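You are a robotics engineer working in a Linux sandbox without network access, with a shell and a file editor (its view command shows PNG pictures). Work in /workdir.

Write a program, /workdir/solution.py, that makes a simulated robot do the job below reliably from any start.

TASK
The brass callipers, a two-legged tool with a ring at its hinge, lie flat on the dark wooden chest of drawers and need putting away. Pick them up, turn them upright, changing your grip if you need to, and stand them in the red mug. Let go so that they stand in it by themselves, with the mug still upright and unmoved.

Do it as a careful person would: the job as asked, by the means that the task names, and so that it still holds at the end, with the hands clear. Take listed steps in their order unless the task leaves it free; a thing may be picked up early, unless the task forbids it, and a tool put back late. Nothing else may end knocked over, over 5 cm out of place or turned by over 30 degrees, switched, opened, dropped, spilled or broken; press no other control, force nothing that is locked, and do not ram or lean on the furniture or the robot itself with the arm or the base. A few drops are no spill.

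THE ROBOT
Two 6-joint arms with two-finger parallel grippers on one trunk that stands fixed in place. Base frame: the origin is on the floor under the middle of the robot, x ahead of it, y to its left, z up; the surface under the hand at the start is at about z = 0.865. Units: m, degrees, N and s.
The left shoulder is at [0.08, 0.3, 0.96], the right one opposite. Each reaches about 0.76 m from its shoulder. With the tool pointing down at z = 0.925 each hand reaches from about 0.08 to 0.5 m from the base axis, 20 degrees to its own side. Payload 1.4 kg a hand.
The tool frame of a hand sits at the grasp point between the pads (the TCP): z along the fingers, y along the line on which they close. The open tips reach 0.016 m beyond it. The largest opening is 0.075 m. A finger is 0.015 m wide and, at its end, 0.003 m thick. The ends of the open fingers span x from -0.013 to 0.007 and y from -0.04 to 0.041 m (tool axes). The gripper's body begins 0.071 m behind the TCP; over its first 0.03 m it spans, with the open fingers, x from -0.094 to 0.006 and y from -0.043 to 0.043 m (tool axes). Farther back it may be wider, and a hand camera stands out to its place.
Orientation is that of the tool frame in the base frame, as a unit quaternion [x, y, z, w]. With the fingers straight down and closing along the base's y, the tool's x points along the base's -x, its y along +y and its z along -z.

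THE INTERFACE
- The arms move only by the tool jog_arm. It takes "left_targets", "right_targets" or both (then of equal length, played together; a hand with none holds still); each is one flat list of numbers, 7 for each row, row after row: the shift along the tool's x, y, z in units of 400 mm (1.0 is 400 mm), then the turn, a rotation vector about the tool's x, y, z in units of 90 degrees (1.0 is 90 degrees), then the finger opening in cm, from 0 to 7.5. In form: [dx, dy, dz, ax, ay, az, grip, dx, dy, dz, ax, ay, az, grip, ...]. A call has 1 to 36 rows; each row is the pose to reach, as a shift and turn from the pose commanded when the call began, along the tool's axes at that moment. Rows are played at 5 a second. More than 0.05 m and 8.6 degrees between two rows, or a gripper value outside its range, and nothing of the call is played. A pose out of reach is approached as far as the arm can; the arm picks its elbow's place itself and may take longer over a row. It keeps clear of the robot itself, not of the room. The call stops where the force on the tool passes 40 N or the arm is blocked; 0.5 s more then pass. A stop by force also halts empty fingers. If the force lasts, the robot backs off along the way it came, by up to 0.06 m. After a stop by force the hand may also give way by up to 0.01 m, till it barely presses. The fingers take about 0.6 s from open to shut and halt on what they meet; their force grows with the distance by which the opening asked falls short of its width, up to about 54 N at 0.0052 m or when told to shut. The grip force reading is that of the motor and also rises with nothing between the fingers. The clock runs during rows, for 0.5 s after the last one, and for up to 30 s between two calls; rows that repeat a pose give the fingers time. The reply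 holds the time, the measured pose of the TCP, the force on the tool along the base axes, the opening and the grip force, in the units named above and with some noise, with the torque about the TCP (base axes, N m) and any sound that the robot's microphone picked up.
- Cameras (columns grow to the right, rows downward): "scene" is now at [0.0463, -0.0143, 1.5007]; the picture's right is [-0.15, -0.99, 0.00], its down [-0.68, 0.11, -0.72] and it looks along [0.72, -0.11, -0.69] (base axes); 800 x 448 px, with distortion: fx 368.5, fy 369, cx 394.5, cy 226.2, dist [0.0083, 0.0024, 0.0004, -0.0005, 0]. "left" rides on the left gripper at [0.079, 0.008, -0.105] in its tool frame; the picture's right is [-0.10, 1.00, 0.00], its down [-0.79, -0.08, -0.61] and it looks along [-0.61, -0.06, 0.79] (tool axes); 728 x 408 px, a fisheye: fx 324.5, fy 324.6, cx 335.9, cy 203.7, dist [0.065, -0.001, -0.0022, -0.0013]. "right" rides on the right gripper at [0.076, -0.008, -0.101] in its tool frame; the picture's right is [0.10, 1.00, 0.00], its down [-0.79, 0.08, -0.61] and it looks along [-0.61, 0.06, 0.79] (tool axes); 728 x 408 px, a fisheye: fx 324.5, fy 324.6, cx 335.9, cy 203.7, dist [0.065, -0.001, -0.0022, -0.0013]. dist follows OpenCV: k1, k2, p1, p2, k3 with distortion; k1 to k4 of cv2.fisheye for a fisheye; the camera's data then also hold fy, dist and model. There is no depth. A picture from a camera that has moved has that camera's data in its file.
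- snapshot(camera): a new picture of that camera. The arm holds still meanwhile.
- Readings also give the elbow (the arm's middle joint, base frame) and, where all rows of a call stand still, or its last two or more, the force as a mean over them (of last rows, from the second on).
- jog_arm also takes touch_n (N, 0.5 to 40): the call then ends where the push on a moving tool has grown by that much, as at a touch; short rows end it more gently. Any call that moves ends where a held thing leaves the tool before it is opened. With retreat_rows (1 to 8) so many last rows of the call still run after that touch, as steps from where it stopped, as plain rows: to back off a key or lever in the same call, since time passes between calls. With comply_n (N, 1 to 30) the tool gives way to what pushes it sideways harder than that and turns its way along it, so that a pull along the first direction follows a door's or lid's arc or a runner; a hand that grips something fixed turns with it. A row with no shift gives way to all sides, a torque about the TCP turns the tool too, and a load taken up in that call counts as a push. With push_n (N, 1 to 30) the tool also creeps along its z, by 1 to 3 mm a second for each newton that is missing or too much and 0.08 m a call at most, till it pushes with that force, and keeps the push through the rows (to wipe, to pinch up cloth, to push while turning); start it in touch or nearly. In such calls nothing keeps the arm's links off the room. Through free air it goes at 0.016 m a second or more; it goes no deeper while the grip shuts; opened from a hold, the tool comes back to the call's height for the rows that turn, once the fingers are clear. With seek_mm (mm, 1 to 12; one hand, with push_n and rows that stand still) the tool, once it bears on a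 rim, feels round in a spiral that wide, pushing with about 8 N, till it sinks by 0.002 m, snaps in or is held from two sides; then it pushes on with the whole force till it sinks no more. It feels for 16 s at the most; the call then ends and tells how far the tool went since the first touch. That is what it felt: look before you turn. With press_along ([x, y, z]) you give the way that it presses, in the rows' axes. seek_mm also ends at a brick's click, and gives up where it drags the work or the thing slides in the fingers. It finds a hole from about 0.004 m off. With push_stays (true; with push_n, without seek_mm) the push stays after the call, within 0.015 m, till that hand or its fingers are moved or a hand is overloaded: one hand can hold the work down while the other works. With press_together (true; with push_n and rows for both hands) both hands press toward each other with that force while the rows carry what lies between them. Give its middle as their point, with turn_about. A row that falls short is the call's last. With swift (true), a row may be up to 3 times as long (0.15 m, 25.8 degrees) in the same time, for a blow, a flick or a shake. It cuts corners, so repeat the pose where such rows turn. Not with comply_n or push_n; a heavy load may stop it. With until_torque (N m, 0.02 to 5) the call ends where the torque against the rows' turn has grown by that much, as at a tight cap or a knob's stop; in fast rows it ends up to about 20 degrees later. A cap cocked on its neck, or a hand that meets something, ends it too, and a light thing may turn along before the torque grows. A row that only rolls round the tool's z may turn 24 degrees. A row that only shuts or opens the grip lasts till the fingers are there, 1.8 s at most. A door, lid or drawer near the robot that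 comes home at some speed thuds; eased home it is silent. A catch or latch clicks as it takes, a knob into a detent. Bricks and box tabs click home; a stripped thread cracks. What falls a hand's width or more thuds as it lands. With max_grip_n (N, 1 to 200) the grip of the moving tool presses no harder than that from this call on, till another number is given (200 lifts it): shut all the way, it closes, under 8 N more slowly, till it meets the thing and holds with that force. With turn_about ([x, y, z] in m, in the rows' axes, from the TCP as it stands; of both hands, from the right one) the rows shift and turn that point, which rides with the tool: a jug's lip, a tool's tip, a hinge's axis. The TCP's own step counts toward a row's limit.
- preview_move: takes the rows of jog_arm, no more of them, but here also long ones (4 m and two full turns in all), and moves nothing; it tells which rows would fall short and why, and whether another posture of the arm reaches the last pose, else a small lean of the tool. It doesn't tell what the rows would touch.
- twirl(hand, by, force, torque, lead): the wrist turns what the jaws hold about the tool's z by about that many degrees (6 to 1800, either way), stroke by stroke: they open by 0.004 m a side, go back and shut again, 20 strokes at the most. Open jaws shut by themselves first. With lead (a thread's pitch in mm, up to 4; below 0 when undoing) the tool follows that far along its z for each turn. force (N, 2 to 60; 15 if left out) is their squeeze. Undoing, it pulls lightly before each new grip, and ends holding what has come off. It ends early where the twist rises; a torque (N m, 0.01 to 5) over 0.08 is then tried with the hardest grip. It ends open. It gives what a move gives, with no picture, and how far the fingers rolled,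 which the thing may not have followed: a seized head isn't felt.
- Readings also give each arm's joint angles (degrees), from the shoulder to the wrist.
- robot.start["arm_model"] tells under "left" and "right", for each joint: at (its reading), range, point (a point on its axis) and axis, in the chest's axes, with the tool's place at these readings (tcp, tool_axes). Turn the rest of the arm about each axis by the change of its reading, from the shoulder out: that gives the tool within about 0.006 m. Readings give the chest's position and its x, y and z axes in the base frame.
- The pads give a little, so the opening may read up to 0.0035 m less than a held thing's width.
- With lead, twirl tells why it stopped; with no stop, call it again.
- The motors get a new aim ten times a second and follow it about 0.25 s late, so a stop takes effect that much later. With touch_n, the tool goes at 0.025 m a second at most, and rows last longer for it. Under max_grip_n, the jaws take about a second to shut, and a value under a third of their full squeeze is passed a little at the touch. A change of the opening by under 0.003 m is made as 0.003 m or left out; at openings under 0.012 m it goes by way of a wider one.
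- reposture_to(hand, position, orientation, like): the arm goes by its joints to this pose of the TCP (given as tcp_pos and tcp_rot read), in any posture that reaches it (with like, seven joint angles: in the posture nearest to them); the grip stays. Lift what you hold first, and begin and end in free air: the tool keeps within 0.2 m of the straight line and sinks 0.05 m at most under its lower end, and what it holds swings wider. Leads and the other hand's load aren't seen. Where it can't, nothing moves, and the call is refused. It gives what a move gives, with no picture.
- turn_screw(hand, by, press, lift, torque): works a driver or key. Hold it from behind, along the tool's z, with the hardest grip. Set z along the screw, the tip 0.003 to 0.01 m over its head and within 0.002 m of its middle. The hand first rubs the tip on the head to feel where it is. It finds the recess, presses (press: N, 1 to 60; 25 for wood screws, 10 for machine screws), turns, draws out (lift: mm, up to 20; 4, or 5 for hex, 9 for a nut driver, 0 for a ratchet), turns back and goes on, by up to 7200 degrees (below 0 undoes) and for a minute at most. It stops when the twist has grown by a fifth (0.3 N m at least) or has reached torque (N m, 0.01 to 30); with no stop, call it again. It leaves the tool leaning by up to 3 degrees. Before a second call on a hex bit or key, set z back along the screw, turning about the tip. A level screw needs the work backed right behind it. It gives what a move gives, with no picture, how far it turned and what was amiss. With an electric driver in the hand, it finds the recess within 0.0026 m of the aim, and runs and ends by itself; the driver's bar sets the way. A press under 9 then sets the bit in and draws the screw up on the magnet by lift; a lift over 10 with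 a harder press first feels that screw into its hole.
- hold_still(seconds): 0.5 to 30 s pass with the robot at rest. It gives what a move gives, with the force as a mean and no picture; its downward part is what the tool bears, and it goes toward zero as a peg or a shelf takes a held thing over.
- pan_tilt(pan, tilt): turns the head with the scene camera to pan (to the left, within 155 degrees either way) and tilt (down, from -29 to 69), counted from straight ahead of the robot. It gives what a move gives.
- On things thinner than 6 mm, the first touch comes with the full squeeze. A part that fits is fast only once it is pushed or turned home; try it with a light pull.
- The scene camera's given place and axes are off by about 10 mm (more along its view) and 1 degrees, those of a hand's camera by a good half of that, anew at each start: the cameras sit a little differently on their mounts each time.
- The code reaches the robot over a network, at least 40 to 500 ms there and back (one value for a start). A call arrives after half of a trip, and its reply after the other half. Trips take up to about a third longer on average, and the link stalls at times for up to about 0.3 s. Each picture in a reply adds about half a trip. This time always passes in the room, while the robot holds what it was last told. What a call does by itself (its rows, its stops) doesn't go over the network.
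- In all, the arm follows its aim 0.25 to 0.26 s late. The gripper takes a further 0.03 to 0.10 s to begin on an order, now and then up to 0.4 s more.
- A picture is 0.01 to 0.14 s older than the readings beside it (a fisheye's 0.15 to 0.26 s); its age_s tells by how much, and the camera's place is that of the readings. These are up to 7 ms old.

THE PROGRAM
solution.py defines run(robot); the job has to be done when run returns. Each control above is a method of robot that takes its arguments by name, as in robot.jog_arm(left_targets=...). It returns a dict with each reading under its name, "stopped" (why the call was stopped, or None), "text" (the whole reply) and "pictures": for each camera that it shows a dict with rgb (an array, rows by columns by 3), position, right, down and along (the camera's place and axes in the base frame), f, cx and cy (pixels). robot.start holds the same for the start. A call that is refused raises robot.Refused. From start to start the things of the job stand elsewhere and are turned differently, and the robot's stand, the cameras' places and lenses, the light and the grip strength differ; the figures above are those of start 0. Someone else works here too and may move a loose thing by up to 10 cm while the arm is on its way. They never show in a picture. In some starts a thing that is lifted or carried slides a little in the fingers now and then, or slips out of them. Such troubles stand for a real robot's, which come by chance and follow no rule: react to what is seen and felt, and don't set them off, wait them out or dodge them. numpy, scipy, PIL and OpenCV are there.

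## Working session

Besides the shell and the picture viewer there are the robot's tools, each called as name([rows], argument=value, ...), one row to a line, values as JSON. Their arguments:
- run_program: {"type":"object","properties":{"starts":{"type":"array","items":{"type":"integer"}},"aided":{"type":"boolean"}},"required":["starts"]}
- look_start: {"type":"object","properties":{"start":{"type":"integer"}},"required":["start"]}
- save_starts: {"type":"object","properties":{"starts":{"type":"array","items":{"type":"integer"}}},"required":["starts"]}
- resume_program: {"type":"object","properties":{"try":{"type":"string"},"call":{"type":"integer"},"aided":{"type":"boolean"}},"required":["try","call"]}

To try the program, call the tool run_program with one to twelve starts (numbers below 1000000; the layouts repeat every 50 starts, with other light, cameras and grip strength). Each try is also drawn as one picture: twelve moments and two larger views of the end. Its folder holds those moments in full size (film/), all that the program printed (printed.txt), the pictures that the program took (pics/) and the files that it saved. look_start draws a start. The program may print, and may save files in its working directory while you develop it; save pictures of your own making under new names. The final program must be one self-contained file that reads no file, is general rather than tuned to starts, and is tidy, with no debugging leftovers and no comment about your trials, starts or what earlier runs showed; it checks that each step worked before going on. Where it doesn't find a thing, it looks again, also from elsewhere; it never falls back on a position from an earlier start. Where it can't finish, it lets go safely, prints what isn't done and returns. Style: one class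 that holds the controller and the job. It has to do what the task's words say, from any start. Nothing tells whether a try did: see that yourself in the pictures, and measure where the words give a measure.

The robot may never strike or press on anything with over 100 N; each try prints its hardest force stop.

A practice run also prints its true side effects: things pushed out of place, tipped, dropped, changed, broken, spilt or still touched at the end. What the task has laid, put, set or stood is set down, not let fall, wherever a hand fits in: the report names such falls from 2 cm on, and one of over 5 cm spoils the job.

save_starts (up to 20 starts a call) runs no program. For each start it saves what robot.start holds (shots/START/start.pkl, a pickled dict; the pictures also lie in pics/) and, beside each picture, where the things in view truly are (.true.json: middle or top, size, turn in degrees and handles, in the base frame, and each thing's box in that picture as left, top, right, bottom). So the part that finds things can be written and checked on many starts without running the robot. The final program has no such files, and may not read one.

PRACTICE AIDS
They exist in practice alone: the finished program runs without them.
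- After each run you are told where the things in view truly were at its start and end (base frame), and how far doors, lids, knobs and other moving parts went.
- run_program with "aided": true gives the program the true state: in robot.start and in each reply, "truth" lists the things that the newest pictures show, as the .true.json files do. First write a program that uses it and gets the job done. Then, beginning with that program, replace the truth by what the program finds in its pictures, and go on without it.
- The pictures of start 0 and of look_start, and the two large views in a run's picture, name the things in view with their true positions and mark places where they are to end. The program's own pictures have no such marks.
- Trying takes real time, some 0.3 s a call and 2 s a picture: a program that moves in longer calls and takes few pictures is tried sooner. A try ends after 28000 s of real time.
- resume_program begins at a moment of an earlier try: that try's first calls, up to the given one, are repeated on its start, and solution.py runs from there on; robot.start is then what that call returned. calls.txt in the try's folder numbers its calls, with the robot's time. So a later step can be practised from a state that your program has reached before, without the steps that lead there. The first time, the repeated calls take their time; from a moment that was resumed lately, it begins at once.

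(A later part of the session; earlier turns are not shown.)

```bash
cd /workdir; cat dev/src/a_head.py
```

```text
"""Stand the brass callipers, ring up, in the red mug.

The callipers are carried by their hinge, taken from above so that the legs hang down once the
hand is level.  Where the hinge is beyond such a grip they are first drawn nearer by the legs.
Things are found by fitting their outlines to the pictures, and the free hand's camera guides
the tips into the mug.  After every slide or setback the job goes on from a fresh look.

A pose is a place and a matrix of axes; a load is the callipers' pose in the tool frame.
Units are metres and degrees.
"""
from collections import namedtuple
from contextlib import suppress
from itertools import product

import cv2
import numpy as np
from scipy import ndimage, signal
from scipy.spatial.transform import Rotation

TOP = 0.865                       # height of the chest's top
UP = np.array([0.0, 0.0, 1.0])
SIDE = {'left': 1, 'right': -1}
OTHER = {'left': 'right', 'right': 'left'}
SHOULDER = {hand: np.array([0.06, 0.3 * side, 0.96]) for hand, side in SIDE.items()}
HAND_EYE = np.array([0.079, 0.0, -0.105])     # a hand's camera in its tool frame
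WRIST = np.array([-0.044, 0.0, -0.1665])      # and its wrist


# ------------------------------------------------------------------------------------ geometry

def turn(axis, degrees):
    """Rotation matrices about one base axis, for a number or an array of angles."""
    angle = np.radians(np.asarray(degrees, float))
    vector = angle.reshape(-1, 1) * np.eye(3)['xyz'.index(axis)]
    return Rotation.from_rotvec(vector).as_matrix().reshape(angle.shape + (3, 3))


def orient(yaw, tilt):
    """Tool axes with the fingers tilted from straight down toward the heading yaw."""
    return turn('z', yaw) @ turn('y', -np.asarray(tilt, float)) @ np.diag([-1.0, 1.0, -1.0])


def rotation(vector):
    return Rotation.from_rotvec(vector, degrees=True).as_matrix()


def rotation_vector(matrix):
    return Rotation.from_matrix(matrix).as_rotvec(degrees=True)


def carry(points, pos, rot):
    """Points of a body in the base frame, for one pose of it or for an array of poses."""
    return np.asarray(points) @ np.swapaxes(rot, -1, -2) + np.asarray(pos)[..., None, :]


def carry_balls(balls, pos, rot):
    """The same for balls (x, y, z, radius) and one pose."""
    return np.c_[carry(balls[:, :3], pos, rot), balls[:, 3]]


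def unit(vector):
    return vector / np.linalg.norm(vector, axis=-1, keepdims=True)


def heading(vector):
    return np.degrees(np.arctan2(vector[..., 1], vector[..., 0]))


def wrap(degrees):
    return (degrees + 180) % 360 - 180


def circle(centre, radius, axis, count=32):
    """Points of a circle round one of the axes."""
    angle = np.linspace(0, 2 * np.pi, count, endpoint=False)[:, None]
    first, second = np.roll(np.eye(3), -'xyz'.index(axis), 0)[1:]
    return np.asarray(centre) + radius * (np.cos(angle) * first + np.sin(angle) * second)


def droop_turn(hand, pos, rot, degrees):
    """Rotations that tip the tool in these poses down about the axis on which its arm bends."""
    facing = turn('z', heading(pos + rot @ WRIST - SHOULDER[hand]))
    return facing @ turn('y', degrees) @ np.swapaxes(facing, -1, -2)


def joint_margin(hand, pos, rot):
    """Degrees that the tightest joint has left at these tool poses; negative out of reach."""
    wrist = pos + rot @ WRIST - SHOULDER[hand]
    x, y, z = np.moveaxis(turn('z', -heading(wrist)) @ rot, -1, 0)
    pitch = np.arctan2(z[..., 0], z[..., 2]) % (2 * np.pi)
    out = np.hypot(wrist[..., 0], wrist[..., 1]) - 0.02 - 0.074 * np.sin(pitch)
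    rise = wrist[..., 2] - 0.074 * np.cos(pitch)
    upper, lower = 0.264, 0.2523
    cosine = (out ** 2 + rise ** 2 - upper ** 2 - lower ** 2) / (2 * upper * lower)
    bend = np.arccos(np.clip(cosine, -1, 1))
    shoulder = np.arctan2(out, rise) - np.arctan2(lower * np.sin(bend), upper + lower * cosine)
    nod = np.degrees(pitch - shoulder - bend) - 13.76
    across = np.stack([np.cos(pitch), 0 * pitch, -np.sin(pitch)], -1)
    roll = np.degrees(np.arctan2((y * across).sum(-1), (x * across).sum(-1)))
    swing = np.degrees(np.arcsin(np.clip(z[..., 1], -1, 1)))
    return np.min([np.degrees(bend) - 10, 155 - np.degrees(bend), 88 - abs(nod),
                   80 - abs(swing), 118 - abs(roll)], 0)


# -------------------------------------------------------------------------------------- shapes
# A shape is a list of convex parts, each given by points.  The callipers' frame sits in the
# hinge, x toward the ring and z across their flat; the mug's sits under its middle.

LEG_LENGTH = 0.1295
HINGE_RADIUS = 0.0112
LEG = [(-0.004, 0.0048, 0.0036), (-0.0965, 0.0213, 0.0036), (-LEG_LENGTH, 0.0248, 0.0018)]
CALLIPERS = [np.vstack([circle([x, side * y, 0], r, 'x', 12) for x, y, r in LEG[i:i + 2]])
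             for side in (1, -1) for i in (0, 1)]
CALLIPERS += [np.vstack([circle([0, 0, z], HINGE_RADIUS, 'z') for z in (0.003, 0.004)]),
              np.vstack([circle([x, 0, 0], 0.0043, 'x', 12) for x in (0.005, 0.0325)])]
TIPS = np.array([-LEG_LENGTH, 0, 0])
BALANCE = np.array([-0.035, 0, 0])
CALLIPERS_BALLS = np.array([(x, side * y, 0, r) for side in (1, -1) for x, y, r in (
    (0.043, 0, 0.016), (0.02, 0, 0.006), (0, 0, 0.011), (-0.03, 0.009, 0.004),
    (-0.06, 0.015, 0.004), (-0.095, 0.021, 0.004), (-LEG_LENGTH, 0.025, 0.002))])
LYING_HEIGHT = TOP + 0.005

MUG_RADIUS, MUG_HEIGHT, MUG_DEPTH = 0.039, 0.095, 0.088
MUG_RIM = [circle([0, 0, MUG_HEIGHT], MUG_RADIUS, 'z', 48)]
MUG_WALL = [np.vstack([circle([0, 0, 0], MUG_RADIUS - 0.004, 'z', 48),
                       circle([0, 0, 0.005], MUG_RADIUS, 'z', 48), MUG_RIM[0]])]


def finger_ends(gap):
    """The last 30 mm of both fingers, in the tool frame."""
    sections = [(0.016, 0.003, 0.004, 0.0026), (0.0145, -0.0054, 0.0066, 0.0026),
                (0.006, -0.0138, 0.0066, 0.004), (-0.016, -0.0285, 0.0066, 0.0086)]
    return [np.array([[x, side * (gap / 2 + y), z] for z, back, front, thick in sections
                      for x in (back, front) for y in (0, thick)]) for side in (1, -1)]


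def hand_balls(gap):
    """Balls (x, y, z, radius) that cover a hand and its camera; the fingertips come first."""
    fingers = [(x, side * (gap / 2 + y), z, r) for x, y, z, r in (
        (0, 0.002, 0.009, 0.007), (-0.008, 0.004, -0.014, 0.015), (-0.016, 0.006, -0.048, 0.024),
        (-0.044, 0.004, -0.044, 0.014)) for side in (1, -1)]
    rails = [(x, side * y, z, r) for x, y, z, r in (
        (-0.02, 0.03, -0.085, 0.026), (-0.056, 0.033, -0.069, 0.015),
        (-0.084, 0.033, -0.069, 0.015)) for side in (1, -1)]
    body = [(-0.08, 0, -0.073, 0.02), (-0.044, 0, -0.11, 0.05), (-0.044, 0, -0.17, 0.05),
            (0.04, 0, -0.115, 0.015), (0.087, 0, -0.113, 0.022)]
    return np.array(fingers + rails + body)


# -------------------------------------------------------------------------------------- vision

def without_cast(rgb):
    """A picture's colours, scaled so that its palest things are a slightly warm white."""
    colours = cv2.blur(rgb, (5, 5))[::3, ::3].reshape(-1, 3)
    colours = colours[colours.max(1) < 245]
    paleness = colours.min(1)
    white = np.median(colours[paleness >= np.percentile(paleness, 95)], 0) + 1
    wanted = np.clip(white / white[1], (1.04, 1, 0.8), (1.2, 1, 0.96)) * white[1]
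    return np.minimum(rgb * wanted / white, 255).astype(np.float32)


def view_of(picture):
    """A picture with its camera as arrays."""
    axes = np.array([picture['right'], picture['down'], picture['along']], float).T
    left, _, right = np.linalg.svd(axes)
    return {'rgb': without_cast(picture['rgb']), 'rot': left @ right,
            'pos': np.array(picture['position'], float),
            'focal': np.array([picture['f'], picture.get('fy', picture['f'])]),
            'centre': np.array([picture['cx'], picture['cy']]),
            'dist': list(picture.get('dist', [])) + [0.0] * 5,
            'fisheye': picture.get('model') == 'fisheye'}


def swung(view, pivot, turned):
    """The same picture with its camera turned about a point."""
    return {**view, 'pos': pivot + turned @ (view['pos'] - pivot), 'rot': turned @ view['rot']}


def project(view, points):
    """The pixels at which the camera sees these points."""
    x, y, z = np.moveaxis((points - view['pos']) @ view['rot'], -1, 0)
    k = view['dist']
    if view['fisheye']:
        radius = np.hypot(x, y) + 1e-12
        angle = np.arctan2(radius, z)
        gain = angle * np.polyval([k[3], k[2], k[1], k[0], 1], np.minimum(angle, 1.4) ** 2) / radius
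        u, v = x * gain, y * gain
    else:
        x, y = x / np.maximum(z, 1e-3), y / np.maximum(z, 1e-3)
        square = x * x + y * y
        gain = np.polyval([k[4], k[1], k[0], 1], np.minimum(square, 3))
        u = x * gain + 2 * k[2] * x * y + k[3] * (square + 2 * x * x)
        v = y * gain + 2 * k[3] * x * y + k[2] * (square + 2 * y * y)
    return np.stack([u, v], -1) * view['focal'] + view['centre']


def sample(image, pixels, outside=0.0):
    """The image's values at these pixels."""
    if image.ndim == 3:
        return np.stack([sample(plane, pixels, outside) for plane in np.moveaxis(image, -1, 0)], -1)
    return ndimage.map_coordinates(image, [pixels[..., 1], pixels[..., 0]], order=1, cval=outside)


def plane_grid(xs, ys, z):
    x, y = np.meshgrid(xs, ys, indexing='ij')
    return np.stack([x, y, np.full_like(x, z)], -1)


def wood_colour(view):
    """The middle colour of the brown that the camera sees on the work top, or None."""
    grid = plane_grid(np.arange(0.40, 0.70, 0.005), np.arange(-0.40, 0.25, 0.005), TOP)
    colours = sample(view['rgb'], project(view, grid)).reshape(-1, 3)
    r, g, b = colours.T
    brown = (r - b > 0.4 * r + 5) & (g - b > 0.15 * (r - b)) & (g - b < 0.63 * (r - b))
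    return np.median(colours[brown], 0) if brown.sum() > 300 else None


def colour_maps(view, wood):
    """How much each pixel looks like brass, red or white glaze, a finger and so on, 0 to 1."""
    r, g, b = np.moveaxis(cv2.GaussianBlur(view['rgb'], (0, 0), 0.6), -1, 0)
    yellow = g - b - (r - b) * (wood[1] - wood[2]) / (wood[0] - wood[2])
    brass = np.minimum(yellow, 2 * (r - g)) / (r + g + 60) / 0.09
    red = np.minimum(-yellow / (r + 40) / 0.2, (r - g) / (r + 20) / 0.5)
    white = (np.minimum(g, b) - wood[2]) / (1.5 * wood[0])
    tint = (np.maximum(r, g) - b) / (wood[0] - wood[2])
    finger = np.minimum(1.15 - tint / 0.8, 1.7 - g / wood[0])
    clutter = np.maximum(np.minimum(1.5 - tint / 0.5, 2 - g / wood[1]),
                         abs(yellow) / (r + g + 60) / 0.12)
    maps = {'brass': brass, 'red': red, 'white': white, 'finger': finger, 'clutter': clutter}
    return {name: np.clip(image, 0, 1).astype(np.float32) for name, image in maps.items()}


def silhouette(view, parts, pos, rot, spacing=3.0):
    """Points round a shape as the camera sees it, and their outward normals in the picture."""
    eye = (view['pos'] - pos) @ rot
    middle = np.vstack(parts).mean(0) - eye
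    ahead = unit(middle)
    right = unit(np.cross(ahead, [0.31, 0.52, 0.79]))
    frame = np.stack([right, np.cross(ahead, right), ahead], -1)

    def flatten(points):
        local = (points - eye) @ frame
        return (local[:, :2] / local[:, 2:] * view['focal'][0]).astype(np.float32)

    hulls = [part[cv2.convexHull(flatten(part), returnPoints=False)[:, 0]] for part in parts]
    flats = [flatten(hull) for hull in hulls]
    points, tangents = [], []
    for hull, flat in zip(hulls, flats):
        edges = np.roll(hull, -1, 0) - hull
        ends = np.r_[0, np.cumsum(np.linalg.norm(np.roll(flat, -1, 0) - flat, axis=1))]
        where = np.interp(np.arange(0.5, ends[-1], spacing), ends, np.arange(len(ends)))
        index = where.astype(int) % len(hull)
        along = hull[index] + edges[index] * (where % 1)[:, None]
        keep = [all(cv2.pointPolygonTest(other, p.tolist(), True) < 0.3 for other in flats
                    if other is not flat) for p in flatten(along)]
        points.append(along[keep])
        tangents.append(unit(edges[index][keep]))
    points, tangents = np.vstack(points), np.vstack(tangents)
    step = unit(project(view, carry(points + 1e-4 * tangents, pos, rot))
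                - project(view, carry(points, pos, rot)))
    return points, np.stack([step[:, 1], -step[:, 0]], -1)


def fit_outline(view, layers, pos, rot, spread, reaches):
    """Move a shape till its outline lies on the edges of the pictures that go with it.

    layers holds (image, parts) pairs, spread the expected error of the given pose (three
    shifts, three turns, base axes) and reaches how many pixels to search in each round.
    Gives the pose and, for each layer, the share of the outline that found its edge.
    """
    spread = np.asarray(spread, float)

    def place(x):
        return pos + x[:3] * spread[:3], rotation(x[3:6] * spread[3:]) @ rot

    x = np.zeros(7)               # the pose's change, then how far blur moves all edges out
    for reach in reaches:
        offsets = np.arange(-reach - 1, reach + 1.1, 0.25)
        rows, misses, strengths = [], [], []
        for image, parts in layers:
            points, normals = silhouette(view, parts, *place(x))
            pixels = project(view, carry(points, *place(x)))
            lines = pixels[:, None] + normals[:, None] * offsets[:, None]
            profile = sample(image, lines, np.nan)
            drop = np.nan_to_num(profile[:, :-8] - profile[:, 8:])
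            drop = ndimage.gaussian_filter1d(drop, 1.5, axis=1)
            best = np.argmax(drop * np.exp(-0.5 * (offsets[4:-4] / reach) ** 2), 1)
            misses.append(offsets[4:-4][best] - 0.5 * x[6])
            strengths.append(np.clip((drop.max(1) - 0.08) / 0.15, 0, 1))
            moved = [project(view, carry(points, *place(x + 0.01 * e))) for e in np.eye(7)[:6]]
            outward = ((moved - pixels) * normals).sum(-1).T / 0.01
            rows.append(np.c_[outward, np.full(len(best), 0.5)])
        slope, miss, strength = np.vstack(rows), np.hstack(misses), np.hstack(strengths)
        step = np.zeros(7)
        for scale in np.linspace(reach, max(0.7, reach / 4), 5):
            weight = strength / (1 + ((miss - slope @ step) / scale) ** 2) ** 2 / 2
            weighted = slope.T * weight
            step = np.linalg.solve(weighted @ slope + np.eye(7), weighted @ miss - x)
        x += step
    shares = [np.mean(s * (abs(m - r @ step) < 1.5)) for r, m, s in zip(rows, misses, strengths)]
    return *place(x), shares


def search_callipers(view, brass, xs, ys, yaws, step=0.002):
    """The best match of callipers lying with the hinge within xs and ys: score, place, heading."""
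    pad = 0.15
    grid = plane_grid(np.arange(xs[0] - pad, xs[1] + pad, step),
                      np.arange(ys[0] - pad, ys[1] + pad, step), LYING_HEIGHT)
    flat = cv2.GaussianBlur(sample(brass, project(view, grid)), (0, 0), 1.0)
    border = int(pad / step)
    hinges = np.argwhere(cv2.blur(flat, (5, 5))[border:-border, border:-border] > 0.25) + border
    along = np.linspace(-0.045, -0.122, 12)
    spine = np.interp(-along, [-x for x, _, _ in LEG], [y for _, y, _ in LEG])
    lines = [np.c_[along, spine], np.c_[along, -spine]]
    lines.append(np.c_[np.linspace(-0.008, 0.025, 12), np.zeros(12)])
    flanks = np.array([0.011, 0.011, 0.018])[:, None, None] * [0, 1]
    probes = np.array([lines, lines + flanks, lines - flanks])
    best = (0.0, None, None)
    for yaw in yaws if len(hinges) else []:
        shifts = np.rint(probes @ turn('z', yaw)[:2, :2].T / step).astype(int)
        cells = hinges[:, None, None, None] + shifts
        values = flat[cells[..., 0], cells[..., 1]]
        ridge = (values[:, 0] - values[:, 1:].max(1)).mean(-1)
        score = (ridge.min(-1) + ridge.mean(-1)) / 2
        if score.max() > best[0]:
            best = (score.max(), grid[tuple(hinges[score.argmax()])], yaw)
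    return best


def search_mug(view, maps, places):
    """The best match of the mug standing at one of these places: score and place."""
    facing = turn('z', heading(view['pos'] - places))
    ring = circle([0, 0, 0], 1, 'z', 16)
    near = ring[ring[:, 0] > 0.3] * MUG_RADIUS
    wall = np.vstack([near + z * UP for z in (0.015, 0.045, 0.075)])
    beside = [[0, side * (MUG_RADIUS + 0.012), z] for side in (1, -1) for z in (0.02, 0.05, 0.08)]
    mouth = ring * (MUG_RADIUS - 0.006) + MUG_HEIGHT * UP

    def mean(name, points):
        return sample(maps[name], project(view, carry(points, places, facing))).mean(-1)

    score = (mean('red', wall) - mean('red', beside) - mean('red', mouth)
             + np.minimum(mean('white', mouth), 0.5)) / 1.5
    return score.max(), places[score.argmax()]


def handle_headings(view, red, mug):
    """The headings in which the mug's handle may point: where it is seen, or else hidden."""
    headings = np.arange(0, 360, 10)
    bow = [[r, 0, z] for r, z in ((0.056, 0.081), (0.066, 0.073), (0.071, 0.058), (0.068, 0.042),
                                  (0.058, 0.028))]
    pixels = project(view, carry(bow, mug, turn('z', headings)))
    body = cv2.convexHull(project(view, MUG_WALL[0] + mug).astype(np.float32))
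    open_to_view = np.array([[cv2.pointPolygonTest(body, p.tolist(), True) < -2 for p in row]
                             for row in pixels])
    seen = sample(ndimage.maximum_filter(red, 3), pixels)
    score = ((np.minimum(seen, 0.6) - 0.3) * open_to_view).sum(1)
    return headings[score > score.max() - 0.65]


def front_edge(view):
    """Where the top ends toward the robot: a glint with the top drawer's dark gap below it."""
    xs = np.arange(0.22, 0.52, 0.001)
    scores = []
    for slope in np.arange(-0.048, 0.05, 0.006):
        grid = plane_grid(xs, np.arange(-0.2, 0.16, 0.004), TOP)
        grid[..., 0] += slope * grid[..., 1]
        light = np.log(sample(view['rgb'], project(view, grid), np.nan).sum(-1) + 10)
        ridge = np.nan_to_num(light[3:-3] - (light[:-6] + light[6:]) / 2)
        line = np.clip(ridge, -0.15, 0.15).mean(1)
        scores.append(line[14:] - ndimage.minimum_filter1d(line, 7)[:-14])
    score = max(scores, key=np.max)
    return xs[17:-3][score > 0.85 * score.max()].max() - 0.005


def shelf_corner(view, white, edge):
    """The near corner of the pale shelf that rises from the top's left end."""
    ys = np.arange(0.0, 0.5, 0.002)
    pale = sample(white, project(view, plane_grid(edge + np.arange(0.2, 0.42, 0.01), ys, TOP)), 1)
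    stretch = ndimage.minimum_filter1d(np.median(pale, 0), 15, origin=-7)[:-15]
    return np.array([edge + 0.13, ys[np.argmax(stretch > 0.7 * stretch.max())] - 0.01])


def finger_offset(view, image, pos, rot, gap):
    """How far from their read place the camera shows its own fingers, or None."""
    parts = finger_ends(gap)
    points, normals = silhouette(view, parts, pos, rot, 5)
    across, ahead = np.arange(-0.018, 0.0181, 0.002), np.arange(-0.024, 0.0241, 0.006)
    shifts = np.stack(np.meshgrid(across, across, ahead), -1).reshape(-1, 3) @ view['rot'].T
    pixels = project(view, carry(points, pos + shifts, rot))
    score = (sample(image, pixels - 3 * normals) - sample(image, pixels + 3 * normals)).mean(1)
    found, _, (share,) = fit_outline(view, [(image, parts)], pos + shifts[score.argmax()], rot,
                                     [0.01] * 3 + [0.5] * 3, (6, 4, 2))
    return found - pos if share > 0.45 else None


def match_callipers(view, brass, pos, rot, shown=LEG_LENGTH):
    """How well callipers in each of these poses match, from the ring to this far down the legs."""
    down = np.linspace(0.012, shown - 0.003, 14)
    spine = np.interp(down, [-x for x, _, _ in LEG], [y for _, y, _ in LEG])
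    probes = np.vstack([np.c_[-down, spine], np.c_[-down, -spine], [[0.015, 0], [0.025, 0]]])
    points = carry(np.c_[probes, np.zeros(len(probes))], pos, rot)
    axis = rot[..., None, :, 0]
    aside = unit(np.cross(axis, points - view['pos'])) * 0.011

    def seen(where):
        return sample(brass, project(view, where))

    score = (seen(points) - (seen(points + aside) + seen(points - aside)) / 2).mean(-1)
    if shown < LEG_LENGTH:
        return score
    ends = points[..., [13, 27], :]
    return score + 0.2 * (seen(ends) - seen(ends - 0.007 * axis)).mean(-1)


def find_held(view, brass, tips, axes):
    """The tips' place, the axes and the share of outline found, for hanging callipers.

    The pads keep them from twisting: a fit that twists far has laid both legs on one.
    """
    ahead = unit((tips - view['pos']) * [1, 1, 0])
    aside, lean = (a.reshape(-1, 1) for a in np.meshgrid(
        np.arange(-0.03, 0.0301, 0.0015), np.arange(-8, 9, 2)))
    rot = rotation(lean * ahead) @ axes
    fits = []
    for height in np.arange(-0.028, 0.015, 0.007):
        pos = tips + aside * np.cross(ahead, UP) + height * UP - rot @ TIPS
        best = match_callipers(view, brass, pos, rot).argmax()
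        fits.append(fit_outline(view, [(brass, CALLIPERS)], pos[best], rot[best],
                                [0.003] * 3 + [2, 2, 1.2], (4, 3, 2, 2)))

    def merit(fit):
        twist = abs(rotation_vector(axes.T @ fit[1])[0])
        return fit[2][0] + match_callipers(view, brass, *fit[:2]) - max(0, twist - 3.5) / 10

    pos, rot, (share,) = max(fits, key=merit)
    return pos + rot @ TIPS, rot, share


def find_gripped(view, brass, hinge, axes):
    """The hinge's place, the axes and the share of outline found, from the holding hand's camera.

    The hinge stays between the fingertips, so its distance from the camera is kept.  A pose far
    from the given one has to fit clearly better than one close to it.
    """
    hinge, axes = (hinge - view['pos']) @ view['rot'], view['rot'].T @ axes
    local = {**view, 'pos': np.zeros(3), 'rot': np.eye(3)}
    pitch, roll, down = (a.ravel() for a in np.meshgrid(
        np.arange(-44, 45, 4), np.arange(-24, 25, 3), np.arange(-0.021, 0.0091, 0.002)))
    pos, rot = hinge + down[:, None] * [0, 1, 0], axes @ turn('z', roll) @ turn('y', pitch)
    best = match_callipers(local, brass, pos, rot, 0.06).argmax()
    close, far = (fit_outline(local, [(brass, CALLIPERS)], *guess,
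                              [0.002, 0.002, 0.0001, 3, 0.5, 3], (9, 9, 6, 4, 2))
                  for guess in ((hinge, axes), (pos[best], rot[best])))
    pos, rot, (share,) = far if far[2][0] > close[2][0] + 0.06 else close
    return view['pos'] + view['rot'] @ pos, view['rot'] @ rot, share


def legs_in_mouth(view, maps, mug, axes):
    """Whether both legs cross the white of the mug's mouth and neither hangs before its wall."""
    mouth = mug + MUG_HEIGHT * UP
    back = unit((view['pos'] - mug) * [1, 1, 0])
    aside = np.cross(UP, back)
    band = (mouth + np.arange(-0.034, 0.0341, 0.001)[:, None, None] * aside
            + np.arange(0, 0.0061, 0.0015)[:, None] * axes[:, 0])
    r, _, b = np.moveaxis(sample(view['rgb'], project(view, band)), -1, 0)
    tint = ndimage.gaussian_filter1d(np.median(r - b, 1), 0.8) / (np.median(r) + 15)
    legs = len(signal.find_peaks(tint, prominence=0.13, distance=7)[0])
    wall = (mouth + MUG_RADIUS * (turn('z', np.arange(-70, 71, 2)) @ back)[:, None]
            - np.arange(0.004, 0.011, 0.002)[:, None] * UP)
    outside = sample(maps['brass'], project(view, wall)).mean(1).max() > 0.3
    one_behind_the_other = abs(axes[:, 1] @ aside) < 0.25
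    return legs >= (1 if one_behind_the_other else 2) and not outside


def stands_in_mug(view, maps, mug):
    """Whether the picture shows brass in the mug's mouth and the hinge end sticking out of it."""
    way, lean, spin, back = np.array(list(product(
        range(0, 360, 5), range(0, 35, 2), (-24, -8, 8, 24, 90), (-0.005, 0.008, 0.02)))).T
    rot = turn('z', way) @ turn('y', lean - 90) @ turn('x', spin)
    tips = mug + (MUG_HEIGHT - MUG_DEPTH) * UP - back[:, None] * turn('z', way)[..., 0]
    above = match_callipers(view, maps['brass'], tips - rot @ TIPS, rot, shown=0.04).max()
    span = np.arange(-0.03, 0.0301, 0.002)
    grid = plane_grid(span, span, MUG_HEIGHT)
    mouth = mug + grid[np.hypot(grid[..., 0], grid[..., 1]) < 0.03]
    dull, bright = np.percentile(sample(maps['brass'], project(view, mouth)), (25, 92))
    CallipersJob.log('standing', above + 1.5 * (bright - dull), above)  # DEV
    return above + 1.5 * (bright - dull) > 0.8
```

```bash
cd /workdir; sed -n 1,520p dev/src/b_job.py
```

```text
# ----------------------------------------------------------------------------------------- job

PINCH = np.array([0.0, 0.0, 0.016])     # the middle between the fingertips, in the tool frame

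# A spot to grip: its place on the callipers, the fingers' turn and opening, the widths that
# they may close to, and their greatest tilt.
Spot = namedtuple('Spot', 'place slant opening widths steepest')
HINGE = Spot(np.zeros(3), 0, 0.046, (0.016, 0.026), 22)
LEG_SPOTS = [Spot(np.array([x, side * y, 0]), -10 * side, 0.034, (0.003, 0.013), 42)
             for x, y in ((-0.075, 0.0175), (-0.09, 0.020)) for side in (1, -1)]
Grip = namedtuple('Grip', 'hand spot facing tilt')      # facing: 0 toward the ring, 180 the tips
Hold = namedtuple('Hold', 'hand taken load')            # taken: the tool's pose as it gripped

ATTEMPTS = 26
LOW = TOP + 0.05                        # a hand under this height rises before it travels
HOVER = 0.06                            # how far the tips pass above the mug's rim
HELD_UP = 0.012                         # a tool this far above its command is resting on something
RING_AT_REST = np.array([[0.064, 0, 0.16, 0.012]])      # as a ball, from under the mug's middle
USUAL_DROOP = 6                         # what guiding the hands by their cameras makes up for
BEST_TILT = 10                          # lays the ends of the fingers flat on the top
EMPTY = 0.003                           # fingers shut farther than this hold nothing
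FIRST_PULLS = ((0, 0, 0), (-0.03, 0, 0), (-0.06, 0, 0), (0, 0.04, 0), (0, -0.04, 0))
SPARES = {0.02: 0, 0.01: 1.5, 0.0: 4}   # reach to spare at the mug, and the cost of having no more
ASIDES = (0, 8, -8, 16, -16, 25, 35, 45, -25)   # how far the hand may turn from its arm at the mug
MAP_XS, MAP_YS = np.arange(0.2, 0.95, 0.003), np.arange(-0.75, 0.45, 0.003)


class Setback(Exception):
    """A step did not work; the job goes on from a fresh look."""


def between(start, end, step, swing):
    """Evenly spaced poses after start up to end, at most step (m) and swing (degrees) apart."""
    shift, spin = end[0] - start[0], rotation_vector(end[1] @ start[1].T)
    count = int(np.ceil(max(1, np.linalg.norm(shift) / step, np.linalg.norm(spin) / swing)))
    return [(start[0] + shift * part, rotation(spin * part) @ start[1])
            for part in np.arange(1, count + 1) / count]


def along_path(start, path, step=0.02, swing=5):
    """The places and the axes of such poses all along a path."""
    poses = []
    for first, second in zip([start, *path], path):
        poses += between(first, second, step, swing)
    return np.array([pos for pos, _ in poses]), np.array([rot for _, rot in poses])


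def short_of(wanted, actual):
    """By how much actual falls short of wanted; zero where it does not."""
    return np.maximum(0, wanted - actual)


def blend(sightings):
    """The vector that best fits these (vector, rows that weigh its error) pairs."""
    return np.linalg.lstsq(np.vstack([rows for _, rows in sightings]),
                           np.hstack([rows @ vector for vector, rows in sightings]), rcond=None)[0]


def grip_pose(hinge, yaw, grip, height=0.0):
    """Tool poses with the fingertips at a height over a spot of the lying callipers."""
    rot = orient(yaw + grip.facing + grip.spot.slant, grip.tilt)
    return hinge + turn('z', yaw) @ grip.spot.place + (height - 0.005) * UP - rot @ PINCH, rot


def as_load(tool, hinge, axes):
    """The load for callipers seen in this pose; the pads hold the hinge's disc square to them."""
    pos, rot = tool
    along = axes[:, 0] @ rot
    flat = unit(np.cross(along, [0, 1, 0]))
    return (hinge - pos) @ rot * [1, 0, 1], np.stack([along, np.cross(flat, along), flat], -1)


class CallipersJob:
    """The controller and the job."""

    def __init__(self, robot):
        self.robot = robot
        self.readings = robot.start
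        self.droop = dict.fromkeys(SIDE, 0.0)     # how far a hand tips down from its read pose
        self.to_gauge = 2 * list(SIDE)            # a hand gets a second try at that
        self.aim = {hand: self.pose(hand) for hand in SIDE}
        self.opening = {hand: 0.075 for hand in SIDE}
        self.wood = dict.fromkeys(('scene', *SIDE), (80.0, 45.0, 15.0))
        self.mount = {}                   # by hand: where its camera shows the tool, tool axes
        self.scene_shift = np.zeros(3)    # brings the scene camera's places to the arm's
        self.mug = None
        self.columns = None               # mug and handle as upright cylinders (x, y, radius, top)
        self.edge = None                  # x of the top's front edge
        self.shelf = None                 # x and y of the corner of what stands at its left end
        self.clutter = None               # map of the top: distance to the nearest other thing
        self.pale = None                  # map of the top: where brass is hard to see
        self.map_origin = None
        self.berth = 0.06                 # room to keep; less once scene_shift is known
        self.failed_grips = []
        self.failed_takes = 0             # each one asks for more reach to spare at the next
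        self.hold = None

    # ----------------------------------------------------------------------------------- motion

    def pose(self, hand):
        pos = np.array(self.readings[hand + '_tcp_pos'])
        rot = Rotation.from_quat(self.readings[hand + '_tcp_rot']).as_matrix()
        return pos, droop_turn(hand, pos, rot, self.droop[hand]) @ rot

    def as_read(self, hand, pos, rot):
        """These tool poses as the motors read them."""
        return pos, droop_turn(hand, pos, rot, -self.droop[hand]) @ rot

    def margin(self, hand, pos, rot):
        return joint_margin(hand, *self.as_read(hand, pos, rot))

    def gap(self, hand):
        return self.readings[hand + '_finger_gap']

    def move(self, hand, path, step=0.035, swing=7, rest=0, exact=True, **options):
        """Go through the poses of path in straight lines.

        A stop on the way is a setback; if exact, so is a pose that is out of reach.
        """
        poses = list(zip(*along_path(self.aim[hand], path, step, swing)))
        poses += poses[-1:] * rest
        while poses:
            batch, poses = poses[:36], poses[36:]
            (origin, axes), *targets = (self.as_read(hand, *p) for p in (self.aim[hand], *batch))
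            rows = [np.r_[(pos - origin) @ axes / 0.4, rotation_vector(axes.T @ rot) / 90,
                          self.opening[hand] * 100] for pos, rot in targets]
            self.readings = self.robot.jog_arm(**{hand + '_targets': np.ravel(rows).tolist()},
                                               **options)
            self.aim[hand] = batch[-1]
            if self.readings['stopped'] or 'out of reach' in self.readings['text']:
                self.aim[hand] = self.pose(hand)
                if self.readings['stopped'] or exact:
                    raise Setback(self.readings['stopped'] or f'the {hand} arm fell short')

    def shift(self, hand, by, **options):
        pos, rot = self.aim[hand]
        self.move(hand, [(pos + by, rot)], **options)

    def lag(self, hand):
        """How far the soft joints leave the tool from its command."""
        return self.pose(hand)[0] - self.aim[hand][0]

    def settle(self, hand, within=0.002, rounds=3):
        """Bring the tool to the pose last commanded, by commanding beyond it."""
        goal = self.aim[hand]
        for _ in range(rounds):
            pos, rot = self.pose(hand)
            miss, askew = goal[0] - pos, goal[1] @ rot.T
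            if np.linalg.norm(miss) > 0.05:
                raise Setback(f'the {hand} arm did not get to its aim')
            if np.linalg.norm(miss) < within and np.linalg.norm(rotation_vector(askew)) < 1.5:
                return
            self.move(hand, [(self.aim[hand][0] + 0.85 * miss, askew @ self.aim[hand][1])], rest=1)

    def steer(self, hand, place, within=None):
        """Go to a place from where the tool really is, then make up for its lag sideways."""
        self.shift(hand, place - self.pose(hand)[0], step=0.008)
        for _ in range(3 if within else 0):
            pos, rot = self.pose(hand)
            aside = (place - pos) @ rot[:, 1]
            if abs(aside) < within:
                return
            self.shift(hand, aside * rot[:, 1], rest=1)

    def set_opening(self, hand, opening, **options):
        self.opening[hand] = opening
        self.move(hand, [self.aim[hand]], rest=2, **options)

    def rise(self, hand, height):
        """Go straight up, tilting the fingers outward only as far as the wrist needs."""
        pos, rot = self.aim[hand]
        outward = turn('z', heading(pos - SHOULDER[hand]))
        path = []
        for up in (height / 3, height):
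            rots = outward @ turn('y', -np.linspace(0, min(200 * up, 20), 9)) @ outward.T @ rot
            margins = np.minimum(self.margin(hand, pos + up * UP, rots), 7)
            path.append((pos + up * UP, rots[margins.argmax()]))
        self.move(hand, path, step=0.015, exact=False)

    def room(self, pos, rot, balls):
        """The least distance from a body's balls to the mug and the shelf, for each pose."""
        centres = carry(balls[:, :3], pos, rot)
        beside = np.linalg.norm(centres[..., None, :2] - self.columns[:, :2], axis=-1)
        above = centres[..., None, 2] - self.columns[:, 3]
        mug = np.hypot(np.maximum(beside - self.columns[:, 2], 0), np.maximum(above, 0)).min(-1)
        shelf = np.linalg.norm(np.maximum(self.shelf - centres[..., :2], 0), axis=-1)
        return (np.minimum(mug, shelf) - balls[:, 3]).min(-1)

    def travel(self, hand, goal, load=None, exact=True):
        """Go to a pose by the first of a few routes that is within reach and clear of things."""
        start = self.aim[hand]
        balls = hand_balls(self.opening[hand])
        if load is not None:
            balls = np.vstack([balls, carry_balls(CALLIPERS_BALLS, *load)])

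        def drawn_in(pose, up, back, straighten=0.0):
            out = (pose[0] - SHOULDER[hand]) * [1, 1, 0]
            easy = orient(heading(out), max(25, np.degrees(np.arccos(-pose[1][2, 2]))))
            rot = rotation(straighten * rotation_vector(easy @ pose[1].T)) @ pose[1]
            return pose[0] + up * UP - back * unit(out), rot

        detours = [(0.05, 0.02), (0.02, 0.07), (0.10, 0.05), (0.07, 0.12), (0.15, 0.10),
                   (0.06, 0.04, 0.5), (0.10, 0.05, 1), (0.15, 0.10, 1)]
        firsts, lasts = ([[]] + [[drawn_in(pose, *detour)] for detour in detours]
                         for pose in (start, goal))
        best, best_rating = None, -0.015 if exact else -np.inf
        for first, last in sorted(product(firsts, lasts), key=lambda pair: len(pair[0] + pair[1])):
            route = first + last + [goal]
            pos, rot = along_path(start, route)
            least = min(3, self.margin(hand, *start), self.margin(hand, *goal)) - 0.5
            rating = min(0, self.margin(hand, pos, rot).min() - least) / 100
            if self.mug is not None:
                ends = min(self.berth, self.room(*start, balls), self.room(*goal, balls))
                rating += min(0, self.room(pos, rot, balls).min() - ends + 0.002)
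            lowest = (carry(balls[:, :3], pos, rot)[..., 2] - balls[:, 3]).min(-1)
            rating += min(0, lowest.min() - min(lowest[0], lowest[-1], TOP + 0.04) + 0.003)
            if rating > best_rating:
                best, best_rating = route, rating
            if rating == 0:
                break
        if best is None:
            raise Setback(f'no clear way for the {hand} hand')
        self.move(hand, best, exact=exact)

    def park(self, hand, out=0.0):
        """Take an empty hand up and then back beside the trunk, out of the head's view."""
        pos = self.pose(hand)[0]
        home = np.array([0.25, (0.36 + out) * SIDE[hand], 0.99]), orient(0, 15)
        if np.linalg.norm(pos - home[0]) < 0.025:
            return
        if pos[2] < LOW:
            self.rise(hand, LOW + 0.02 - pos[2])
        self.travel(hand, home, exact=False)
        if np.linalg.norm(self.lag(hand)) > 0.012:
            self.aim[hand] = self.pose(hand)

    # ---------------------------------------------------------------------------------- looking

    def look(self, camera):
        """A new picture, with the camera's place put right as far as it is known, and its maps."""
        view = view_of(self.robot.snapshot(camera=camera)['pictures'][camera])
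        wood = wood_colour(view)
        if wood is not None:
            self.wood[camera] = wood
        maps = colour_maps(view, self.wood[camera])
        if camera == 'scene':
            view['pos'] += self.scene_shift
            return view, maps
        pos, rot = self.pose(camera)
        view = swung(view, pos, droop_turn(camera, pos, rot, self.droop[camera]))
        view['pos'] -= rot @ self.mount.get(camera, np.zeros(3))
        return view, maps

    def find_mug(self, view, maps, near=None):
        """The middle of the mug's mouth and its axes as this picture shows them, or None."""
        if near is None:
            places = plane_grid(self.edge + np.arange(0, 0.5, 0.006),
                                self.shelf[1] + np.arange(-0.9, 0.03, 0.006), TOP)
            spread, least = [0.015, 0.015, 0.001, 0.5, 0.5, 0.01], (0.42, 0.5)
        else:
            ray, span = unit(near - view['pos']), np.arange(-0.06, 0.061, 0.004)
            aside = unit(np.cross(ray, UP))
            shifts = np.stack(np.meshgrid(span[5::5], span, span), -1)
            places = near + shifts @ [ray, aside, np.cross(aside, ray)]
            spread, least = [0.02, 0.02, 0.015, 4, 4, 0.01], (0.3, 0.3)
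        score, place = search_mug(view, maps, places.reshape(-1, 3))
        if score < 0.4:
            return None
        layers = [(maps['red'], MUG_WALL), (maps['white'], MUG_RIM)]
        place, axes, shares = fit_outline(view, layers, place, np.eye(3), spread,
                                          (5, 3, 2) if near is None else (10, 7, 5, 3, 2))
        self.log('mug', round(score, 2), place, rotation_vector(axes), shares)  # DEV
        return (place + MUG_HEIGHT * axes[:, 2], axes) if all(np.greater(shares, least)) else None

    def note_mug(self, view, maps):
        """Bring the mug's place up to date from a scene picture; tells whether it was seen."""
        found = self.find_mug(view, maps)
        if found is None:
            return False
        place = found[0] - MUG_HEIGHT * UP
        if self.mug is None or np.linalg.norm(place - self.mug) > 0.008:
            ways = turn('z', handle_headings(view, maps['red'], place))[:, :2, 0]
            handle = [[*(place[:2] + way * out), 0.013, TOP + 0.087]
                      for way, out in product(ways, (0.05, 0.065))]
            self.columns = np.array([[*place[:2], MUG_RADIUS, TOP + MUG_HEIGHT], *handle])
        self.mug = place
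        return True

    def look_at_mug(self, camera):
        """A new picture and its maps, with the camera's place reckoned from the mug; or None."""
        view, maps = self.look(camera)
        if camera == 'scene':
            return (view, maps) if self.note_mug(view, maps) else None
        mug = self.find_mug(view, maps, self.mug)
        if mug is None:
            return None
        view['pos'] = self.mug + MUG_HEIGHT * UP + (view['pos'] - mug[0]) @ mug[1]
        view['rot'] = mug[1].T @ view['rot']
        return view, maps

    def mug_has_moved(self, view, maps):
        before = self.mug
        return self.note_mug(view, maps) and np.linalg.norm(self.mug - before) > 0.008

    def find_lying(self, view, maps):
        """The hinge's place and the heading of the lying callipers in a scene picture, or None."""
        xs, ys = (self.edge - 0.01, self.edge + 0.5), (-0.68, 0.36)
        score, hinge, yaw = search_callipers(view, maps['brass'], xs, ys, np.arange(-180, 180, 3))
        if score < 0.15:
            return None
        hinge, axes, (share,) = fit_outline(
            view, [(maps['brass'], CALLIPERS)], hinge, turn('z', yaw),
            [0.01, 0.01, 0.001, 0.5, 0.5, 5], (3, 2, 2))
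        self.log('lying', round(score, 2), hinge, heading(axes[:, 0]), share)  # DEV
        return (np.r_[hinge[:2], LYING_HEIGHT], heading(axes[:, 0])) if share > 0.65 else None

    def map_top(self, view, maps, hinge, yaw):
        """Map how far each place on the top is from other things, and where it is pale."""
        grid = plane_grid(MAP_XS, MAP_YS, TOP)
        pixels = project(view, grid)
        self.map_origin = grid[0, 0]
        own = carry(CALLIPERS_BALLS[:, :3], hinge, turn('z', yaw))
        apart = np.linalg.norm(grid[..., None, :] - own, axis=-1) - CALLIPERS_BALLS[:, 3]
        other = (apart.min(-1) > 0.018) & (grid[..., 0] > self.edge + 0.02)
        taken = (cv2.GaussianBlur(sample(maps['clutter'], pixels, 1), (0, 0), 0.8) > 0.5) & other
        self.clutter = ndimage.distance_transform_edt(~taken) * 0.003
        self.pale = ((sample(maps['white'], pixels) > 0.3) & other).astype(float)
        self.keep('map', (taken, self.pale, self.edge, hinge, yaw, self.columns))  # DEV

    def on_map(self, layer, points):
        return sample(layer, (points - self.map_origin)[..., 1::-1] / 0.003)

    def shift_scene(self, offset):
        """Move all that the head has seen, and will see, to where a hand finds it."""
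        self.scene_shift = self.scene_shift + offset
        self.map_origin = self.map_origin + offset
        self.mug = self.mug + offset
        self.columns[:, :2] += offset[:2]
        self.shelf = self.shelf + offset[:2]
        self.edge += offset[0]
        self.berth = 0.035

    def survey(self):
        """Look over the top with both hands aside: the lying callipers, or None if they stand."""
        for pan, tilt, out in ((0, 55, 0), (20, 48, 0.08), (-25, 60, 0.08), (0, 42, 0.14)):
            for hand in SIDE:
                self.park(hand, out)
            if abs(np.subtract(self.readings['head pan, tilt'], (pan, tilt))).max() > 1.5:
                self.readings = self.robot.pan_tilt(pan=pan, tilt=tilt)
            view, maps = self.look('scene')
            self.edge = front_edge(view)
            self.shelf = shelf_corner(view, maps['white'], self.edge)
            self.log('edge', self.edge, 'shelf', self.shelf)  # DEV
            if not self.note_mug(view, maps):
                continue
            if stands_in_mug(view, maps, self.mug):
                return None
            lying = self.find_lying(view, maps)
            if lying is not None:
                self.map_top(view, maps, *lying)
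                return lying
        raise Setback('the mug or the callipers are not to be seen')

    def mug_post(self, way, tilt, distance):
        """The tool pose that has the mug's mouth in front of its camera, clear of the fingers."""
        rot = orient(way, tilt)
        eye = self.mug + MUG_HEIGHT * UP - distance * orient(way, tilt + 27)[:, 2]
        return eye - rot @ HAND_EYE, rot

    def seen_droop(self, hand, view, maps, guess):
        """The hand's droop by the lean and the height of the mug in its picture, or None."""
        pos, rot = self.pose(hand)
        mug = self.find_mug(swung(view, pos, droop_turn(hand, pos, rot, guess)), maps, self.mug)
        if mug is None:
            return None
        out = (mug[0] - pos) * [1, 1, 0]
        lean, rise = -mug[1][:, 2] @ unit(out), (mug[0][2] - TOP - MUG_HEIGHT) / np.linalg.norm(out)
        self.log('droop', hand, guess, np.degrees(lean), np.degrees(rise))  # DEV
        return guess + np.degrees(2 * lean + rise) / 3

    def gauge(self, hand):
        """Sight the upright mug, and from now on allow for a droop beyond the usual."""
        posts = [self.mug_post(heading(self.mug - SHOULDER[hand]), tilt, distance)
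                 for distance, tilt in product((0.37, 0.42, 0.33, 0.5, 0.29), (33, 42, 22))]
        post = max(posts, key=lambda post: min(8, self.margin(hand, *post)))
        self.travel(hand, post, exact=False)
        if self.mug_has_moved(*self.look('scene')):
            raise Setback('the mug has been moved')
        view, maps = self.look(hand)
        for guess in (0, 10, -10):
            rough = self.seen_droop(hand, view, maps, guess)
            droop = None if rough is None else self.seen_droop(hand, view, maps, rough)
            if droop is not None:
                break
        else:
            raise Setback(f'the {hand} hand does not see the mug')
        self.log('gauged', hand, droop, 'margin', self.margin(hand, *post), post[0])  # DEV
        self.to_gauge = [other for other in self.to_gauge if other != hand]
        if abs(droop) > USUAL_DROOP:
            self.droop[hand] += droop
            pos, rot = self.aim[hand]
            self.aim[hand] = pos, droop_turn(hand, pos, rot, droop) @ rot

    def inspect(self, hand, hinge, yaw):
        """The pose of the lying callipers as the hand's own camera shows it.

        They lie level, so a slope of theirs is really the hand's, and their place allows for it.
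        """
        view, maps = self.look(hand)
        pos, rot = self.pose(hand)
        if hand not in self.mount:
            offset = finger_offset(view, maps['finger'], pos, rot, self.gap(hand))
            if offset is None:
                raise Setback('the hand camera does not show the fingers clearly')
            self.mount[hand] = offset @ rot
            view['pos'] -= offset
            self.log('mount', self.mount[hand])  # DEV
        xs, ys = hinge[:2, None] + [-0.06, 0.06]
        yaws = yaw + np.arange(-16, 17, 2)
        score, place, turned = search_callipers(view, maps['brass'], xs, ys, yaws)
        if score > 0.2:
            place, axes, (share,) = fit_outline(
                view, [(maps['brass'], CALLIPERS)], place, turn('z', turned),
                [0.02, 0.02, 0.012, 3, 3, 5], (12, 10, 7, 5, 3, 2))
            self.log('inspect', round(score, 2), place, rotation_vector(axes @ turn('z', -yaw)), share)  # DEV
            if share > 0.55:
                return pos + turn('z', heading(axes[:, 0])) @ axes.T @ (place - pos), axes
        raise Setback('the callipers are not where they were seen')

    def follow(self, hand, hinge, axes, shown):
        """Their pose from close by, where only so much of the legs is sure to show."""
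        view, maps = self.look(hand)
        span = np.arange(-0.016, 0.0161, 0.002)
        places = hinge + plane_grid(span, span, 0).reshape(-1, 3)
        scores = match_callipers(view, maps['brass'], places, axes, shown)
        place, found, (share,) = fit_outline(
            view, [(maps['brass'], CALLIPERS)], places[scores.argmax()], axes,
            [0.01, 0.01, 0.002, 1, 1, 3], (12, 9, 6, 4, 2))
        self.log('follow', round(scores.max(), 2), place, place - hinge, rotation_vector(found @ axes.T), share)  # DEV
        if share < 0.22:
            raise Setback('the callipers are not where they were seen')
        return place, found

    # --------------------------------------------------------------------------------- planning

    def grip_fits(self, hinge, yaw, grip, room):
        """Whether the hand can come down on callipers in these poses with this grip."""
        pos, rot = grip_pose(hinge, yaw, grip)
        return ((self.margin(grip.hand, pos, rot) > 4)
                & (self.margin(grip.hand, pos + 0.02 * UP, rot) > 2)
                & (self.room(pos, rot, hand_balls(grip.spot.opening)) > room))

    def hinge_tilt(self, hand, hinge, yaw, most, spare, room=0.015):
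        """The best tilt up to most for taking the hinge with reach to spare; infinite for none."""
        farther = hinge + spare * unit((hinge - SHOULDER[hand]) * [1, 1, 0])
        tilts = np.full(np.shape(yaw), np.inf)
        for tilt in sorted(range(2, most + 1, 2), key=lambda tilt: -abs(tilt - BEST_TILT + 0.5)):
            grip = Grip(hand, HINGE, 0, tilt)
            fits = self.grip_fits(hinge, yaw, grip, room) & self.grip_fits(farther, yaw, grip, 0)
            tilts = np.where(fits, tilt, tilts)
        pose = grip_pose(hinge, yaw, Grip(hand, HINGE, 0, 0))
        tips = carry(hand_balls(HINGE.opening)[:2, :3], *pose)
        return np.where(self.on_map(self.clutter, tips).min(-1) > room / 2, tilts, np.inf)

    def standing_pose(self, hand, load, spares):
        """The tool pose that holds the callipers' tips in the mug's mouth, or None.

        They lean a little away from the hand, so that they have only a short way to the rim,
        and so far that the fingers never point above level.  Some reach is left to spare, and
        where it can be, the ring comes to rest clear of the shelf.
        """
        least_lean = np.degrees(np.arctan2(load[1][2, 0], -load[1][0, 0]))
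        outward = heading(self.mug - SHOULDER[hand])
        ways = outward - SIDE[hand] * np.array(ASIDES)
        rooms = ((0.025, 0), (0.015, 0), (0.015, -np.inf), (0.006, -np.inf))
        for spare, (hand_room, ring_room), lean, way in product(spares, rooms, (11, 7), ways):
            axes = turn('z', way) @ turn('y', max(lean, least_lean) - 90)
            rot = axes @ load[1].T
            pos = self.entry(axes) - rot @ (load[0] + load[1] @ TIPS)
            ends = pos + np.outer([-MUG_DEPTH, HOVER, HOVER], UP)
            ends[2] += spare * turn('z', outward)[:, 0]
            if (self.margin(hand, ends, rot).min() > 2
                    and self.room(ends[0], rot, hand_balls(0.05)[4:]) > hand_room
                    and self.room(self.mug, turn('z', way), RING_AT_REST) > ring_room):
                return pos, rot
        return None

    def carriers(self):
        """For each hand that can reach the mug: its most tilt at the hinge, and its cost."""
        carriers = {}
        for spare, hand, tilt in product(SPARES, SIDE, (16, 12, 8)):
            rot = orient(0, tilt)
            load = PINCH + 0.005 * rot[2], rot.T
            if hand not in carriers and self.standing_pose(hand, load, [spare]):
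                carriers[hand] = tilt, SPARES[spare]
        if not carriers:
            raise Setback('the mug is out of reach')
        return carriers

    def entry(self, axes):
        """Where the tips are to enter the mouth so that the legs end just short of the rim."""
        ahead = unit(np.cross(axes[:, 1], UP))
        slope = axes[:, 0] @ ahead / axes[2, 0]
        off_centre = np.clip(0.021 - MUG_DEPTH * slope, -0.013, 0.005)
        return self.mug + MUG_HEIGHT * UP + off_centre * ahead

    def slide_goals(self, carriers, hinge, yaw):
        """Free places and headings for the callipers, each with its cost.

        First those where a carrier can take the hinge, then those that lead toward them.
        All leave room for a finger on either side of it.
        """
        steps = np.arange(-0.24, 0.241, 0.015)
        dx, dy, spin = (a.ravel() for a in np.meshgrid(steps, steps, np.arange(-100, 101, 10)))
        goals, yaws = hinge + np.c_[dx, dy, 0 * dx], yaw + spin
        balls = np.vstack([CALLIPERS_BALLS, [(0, side * 0.025, 0, 0.005) for side in (1, -1)]])
        points = carry(balls[:, :3], goals, turn('z', yaws))
        free = (self.on_map(self.clutter, points) - balls[:, 3]).min(-1)
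```

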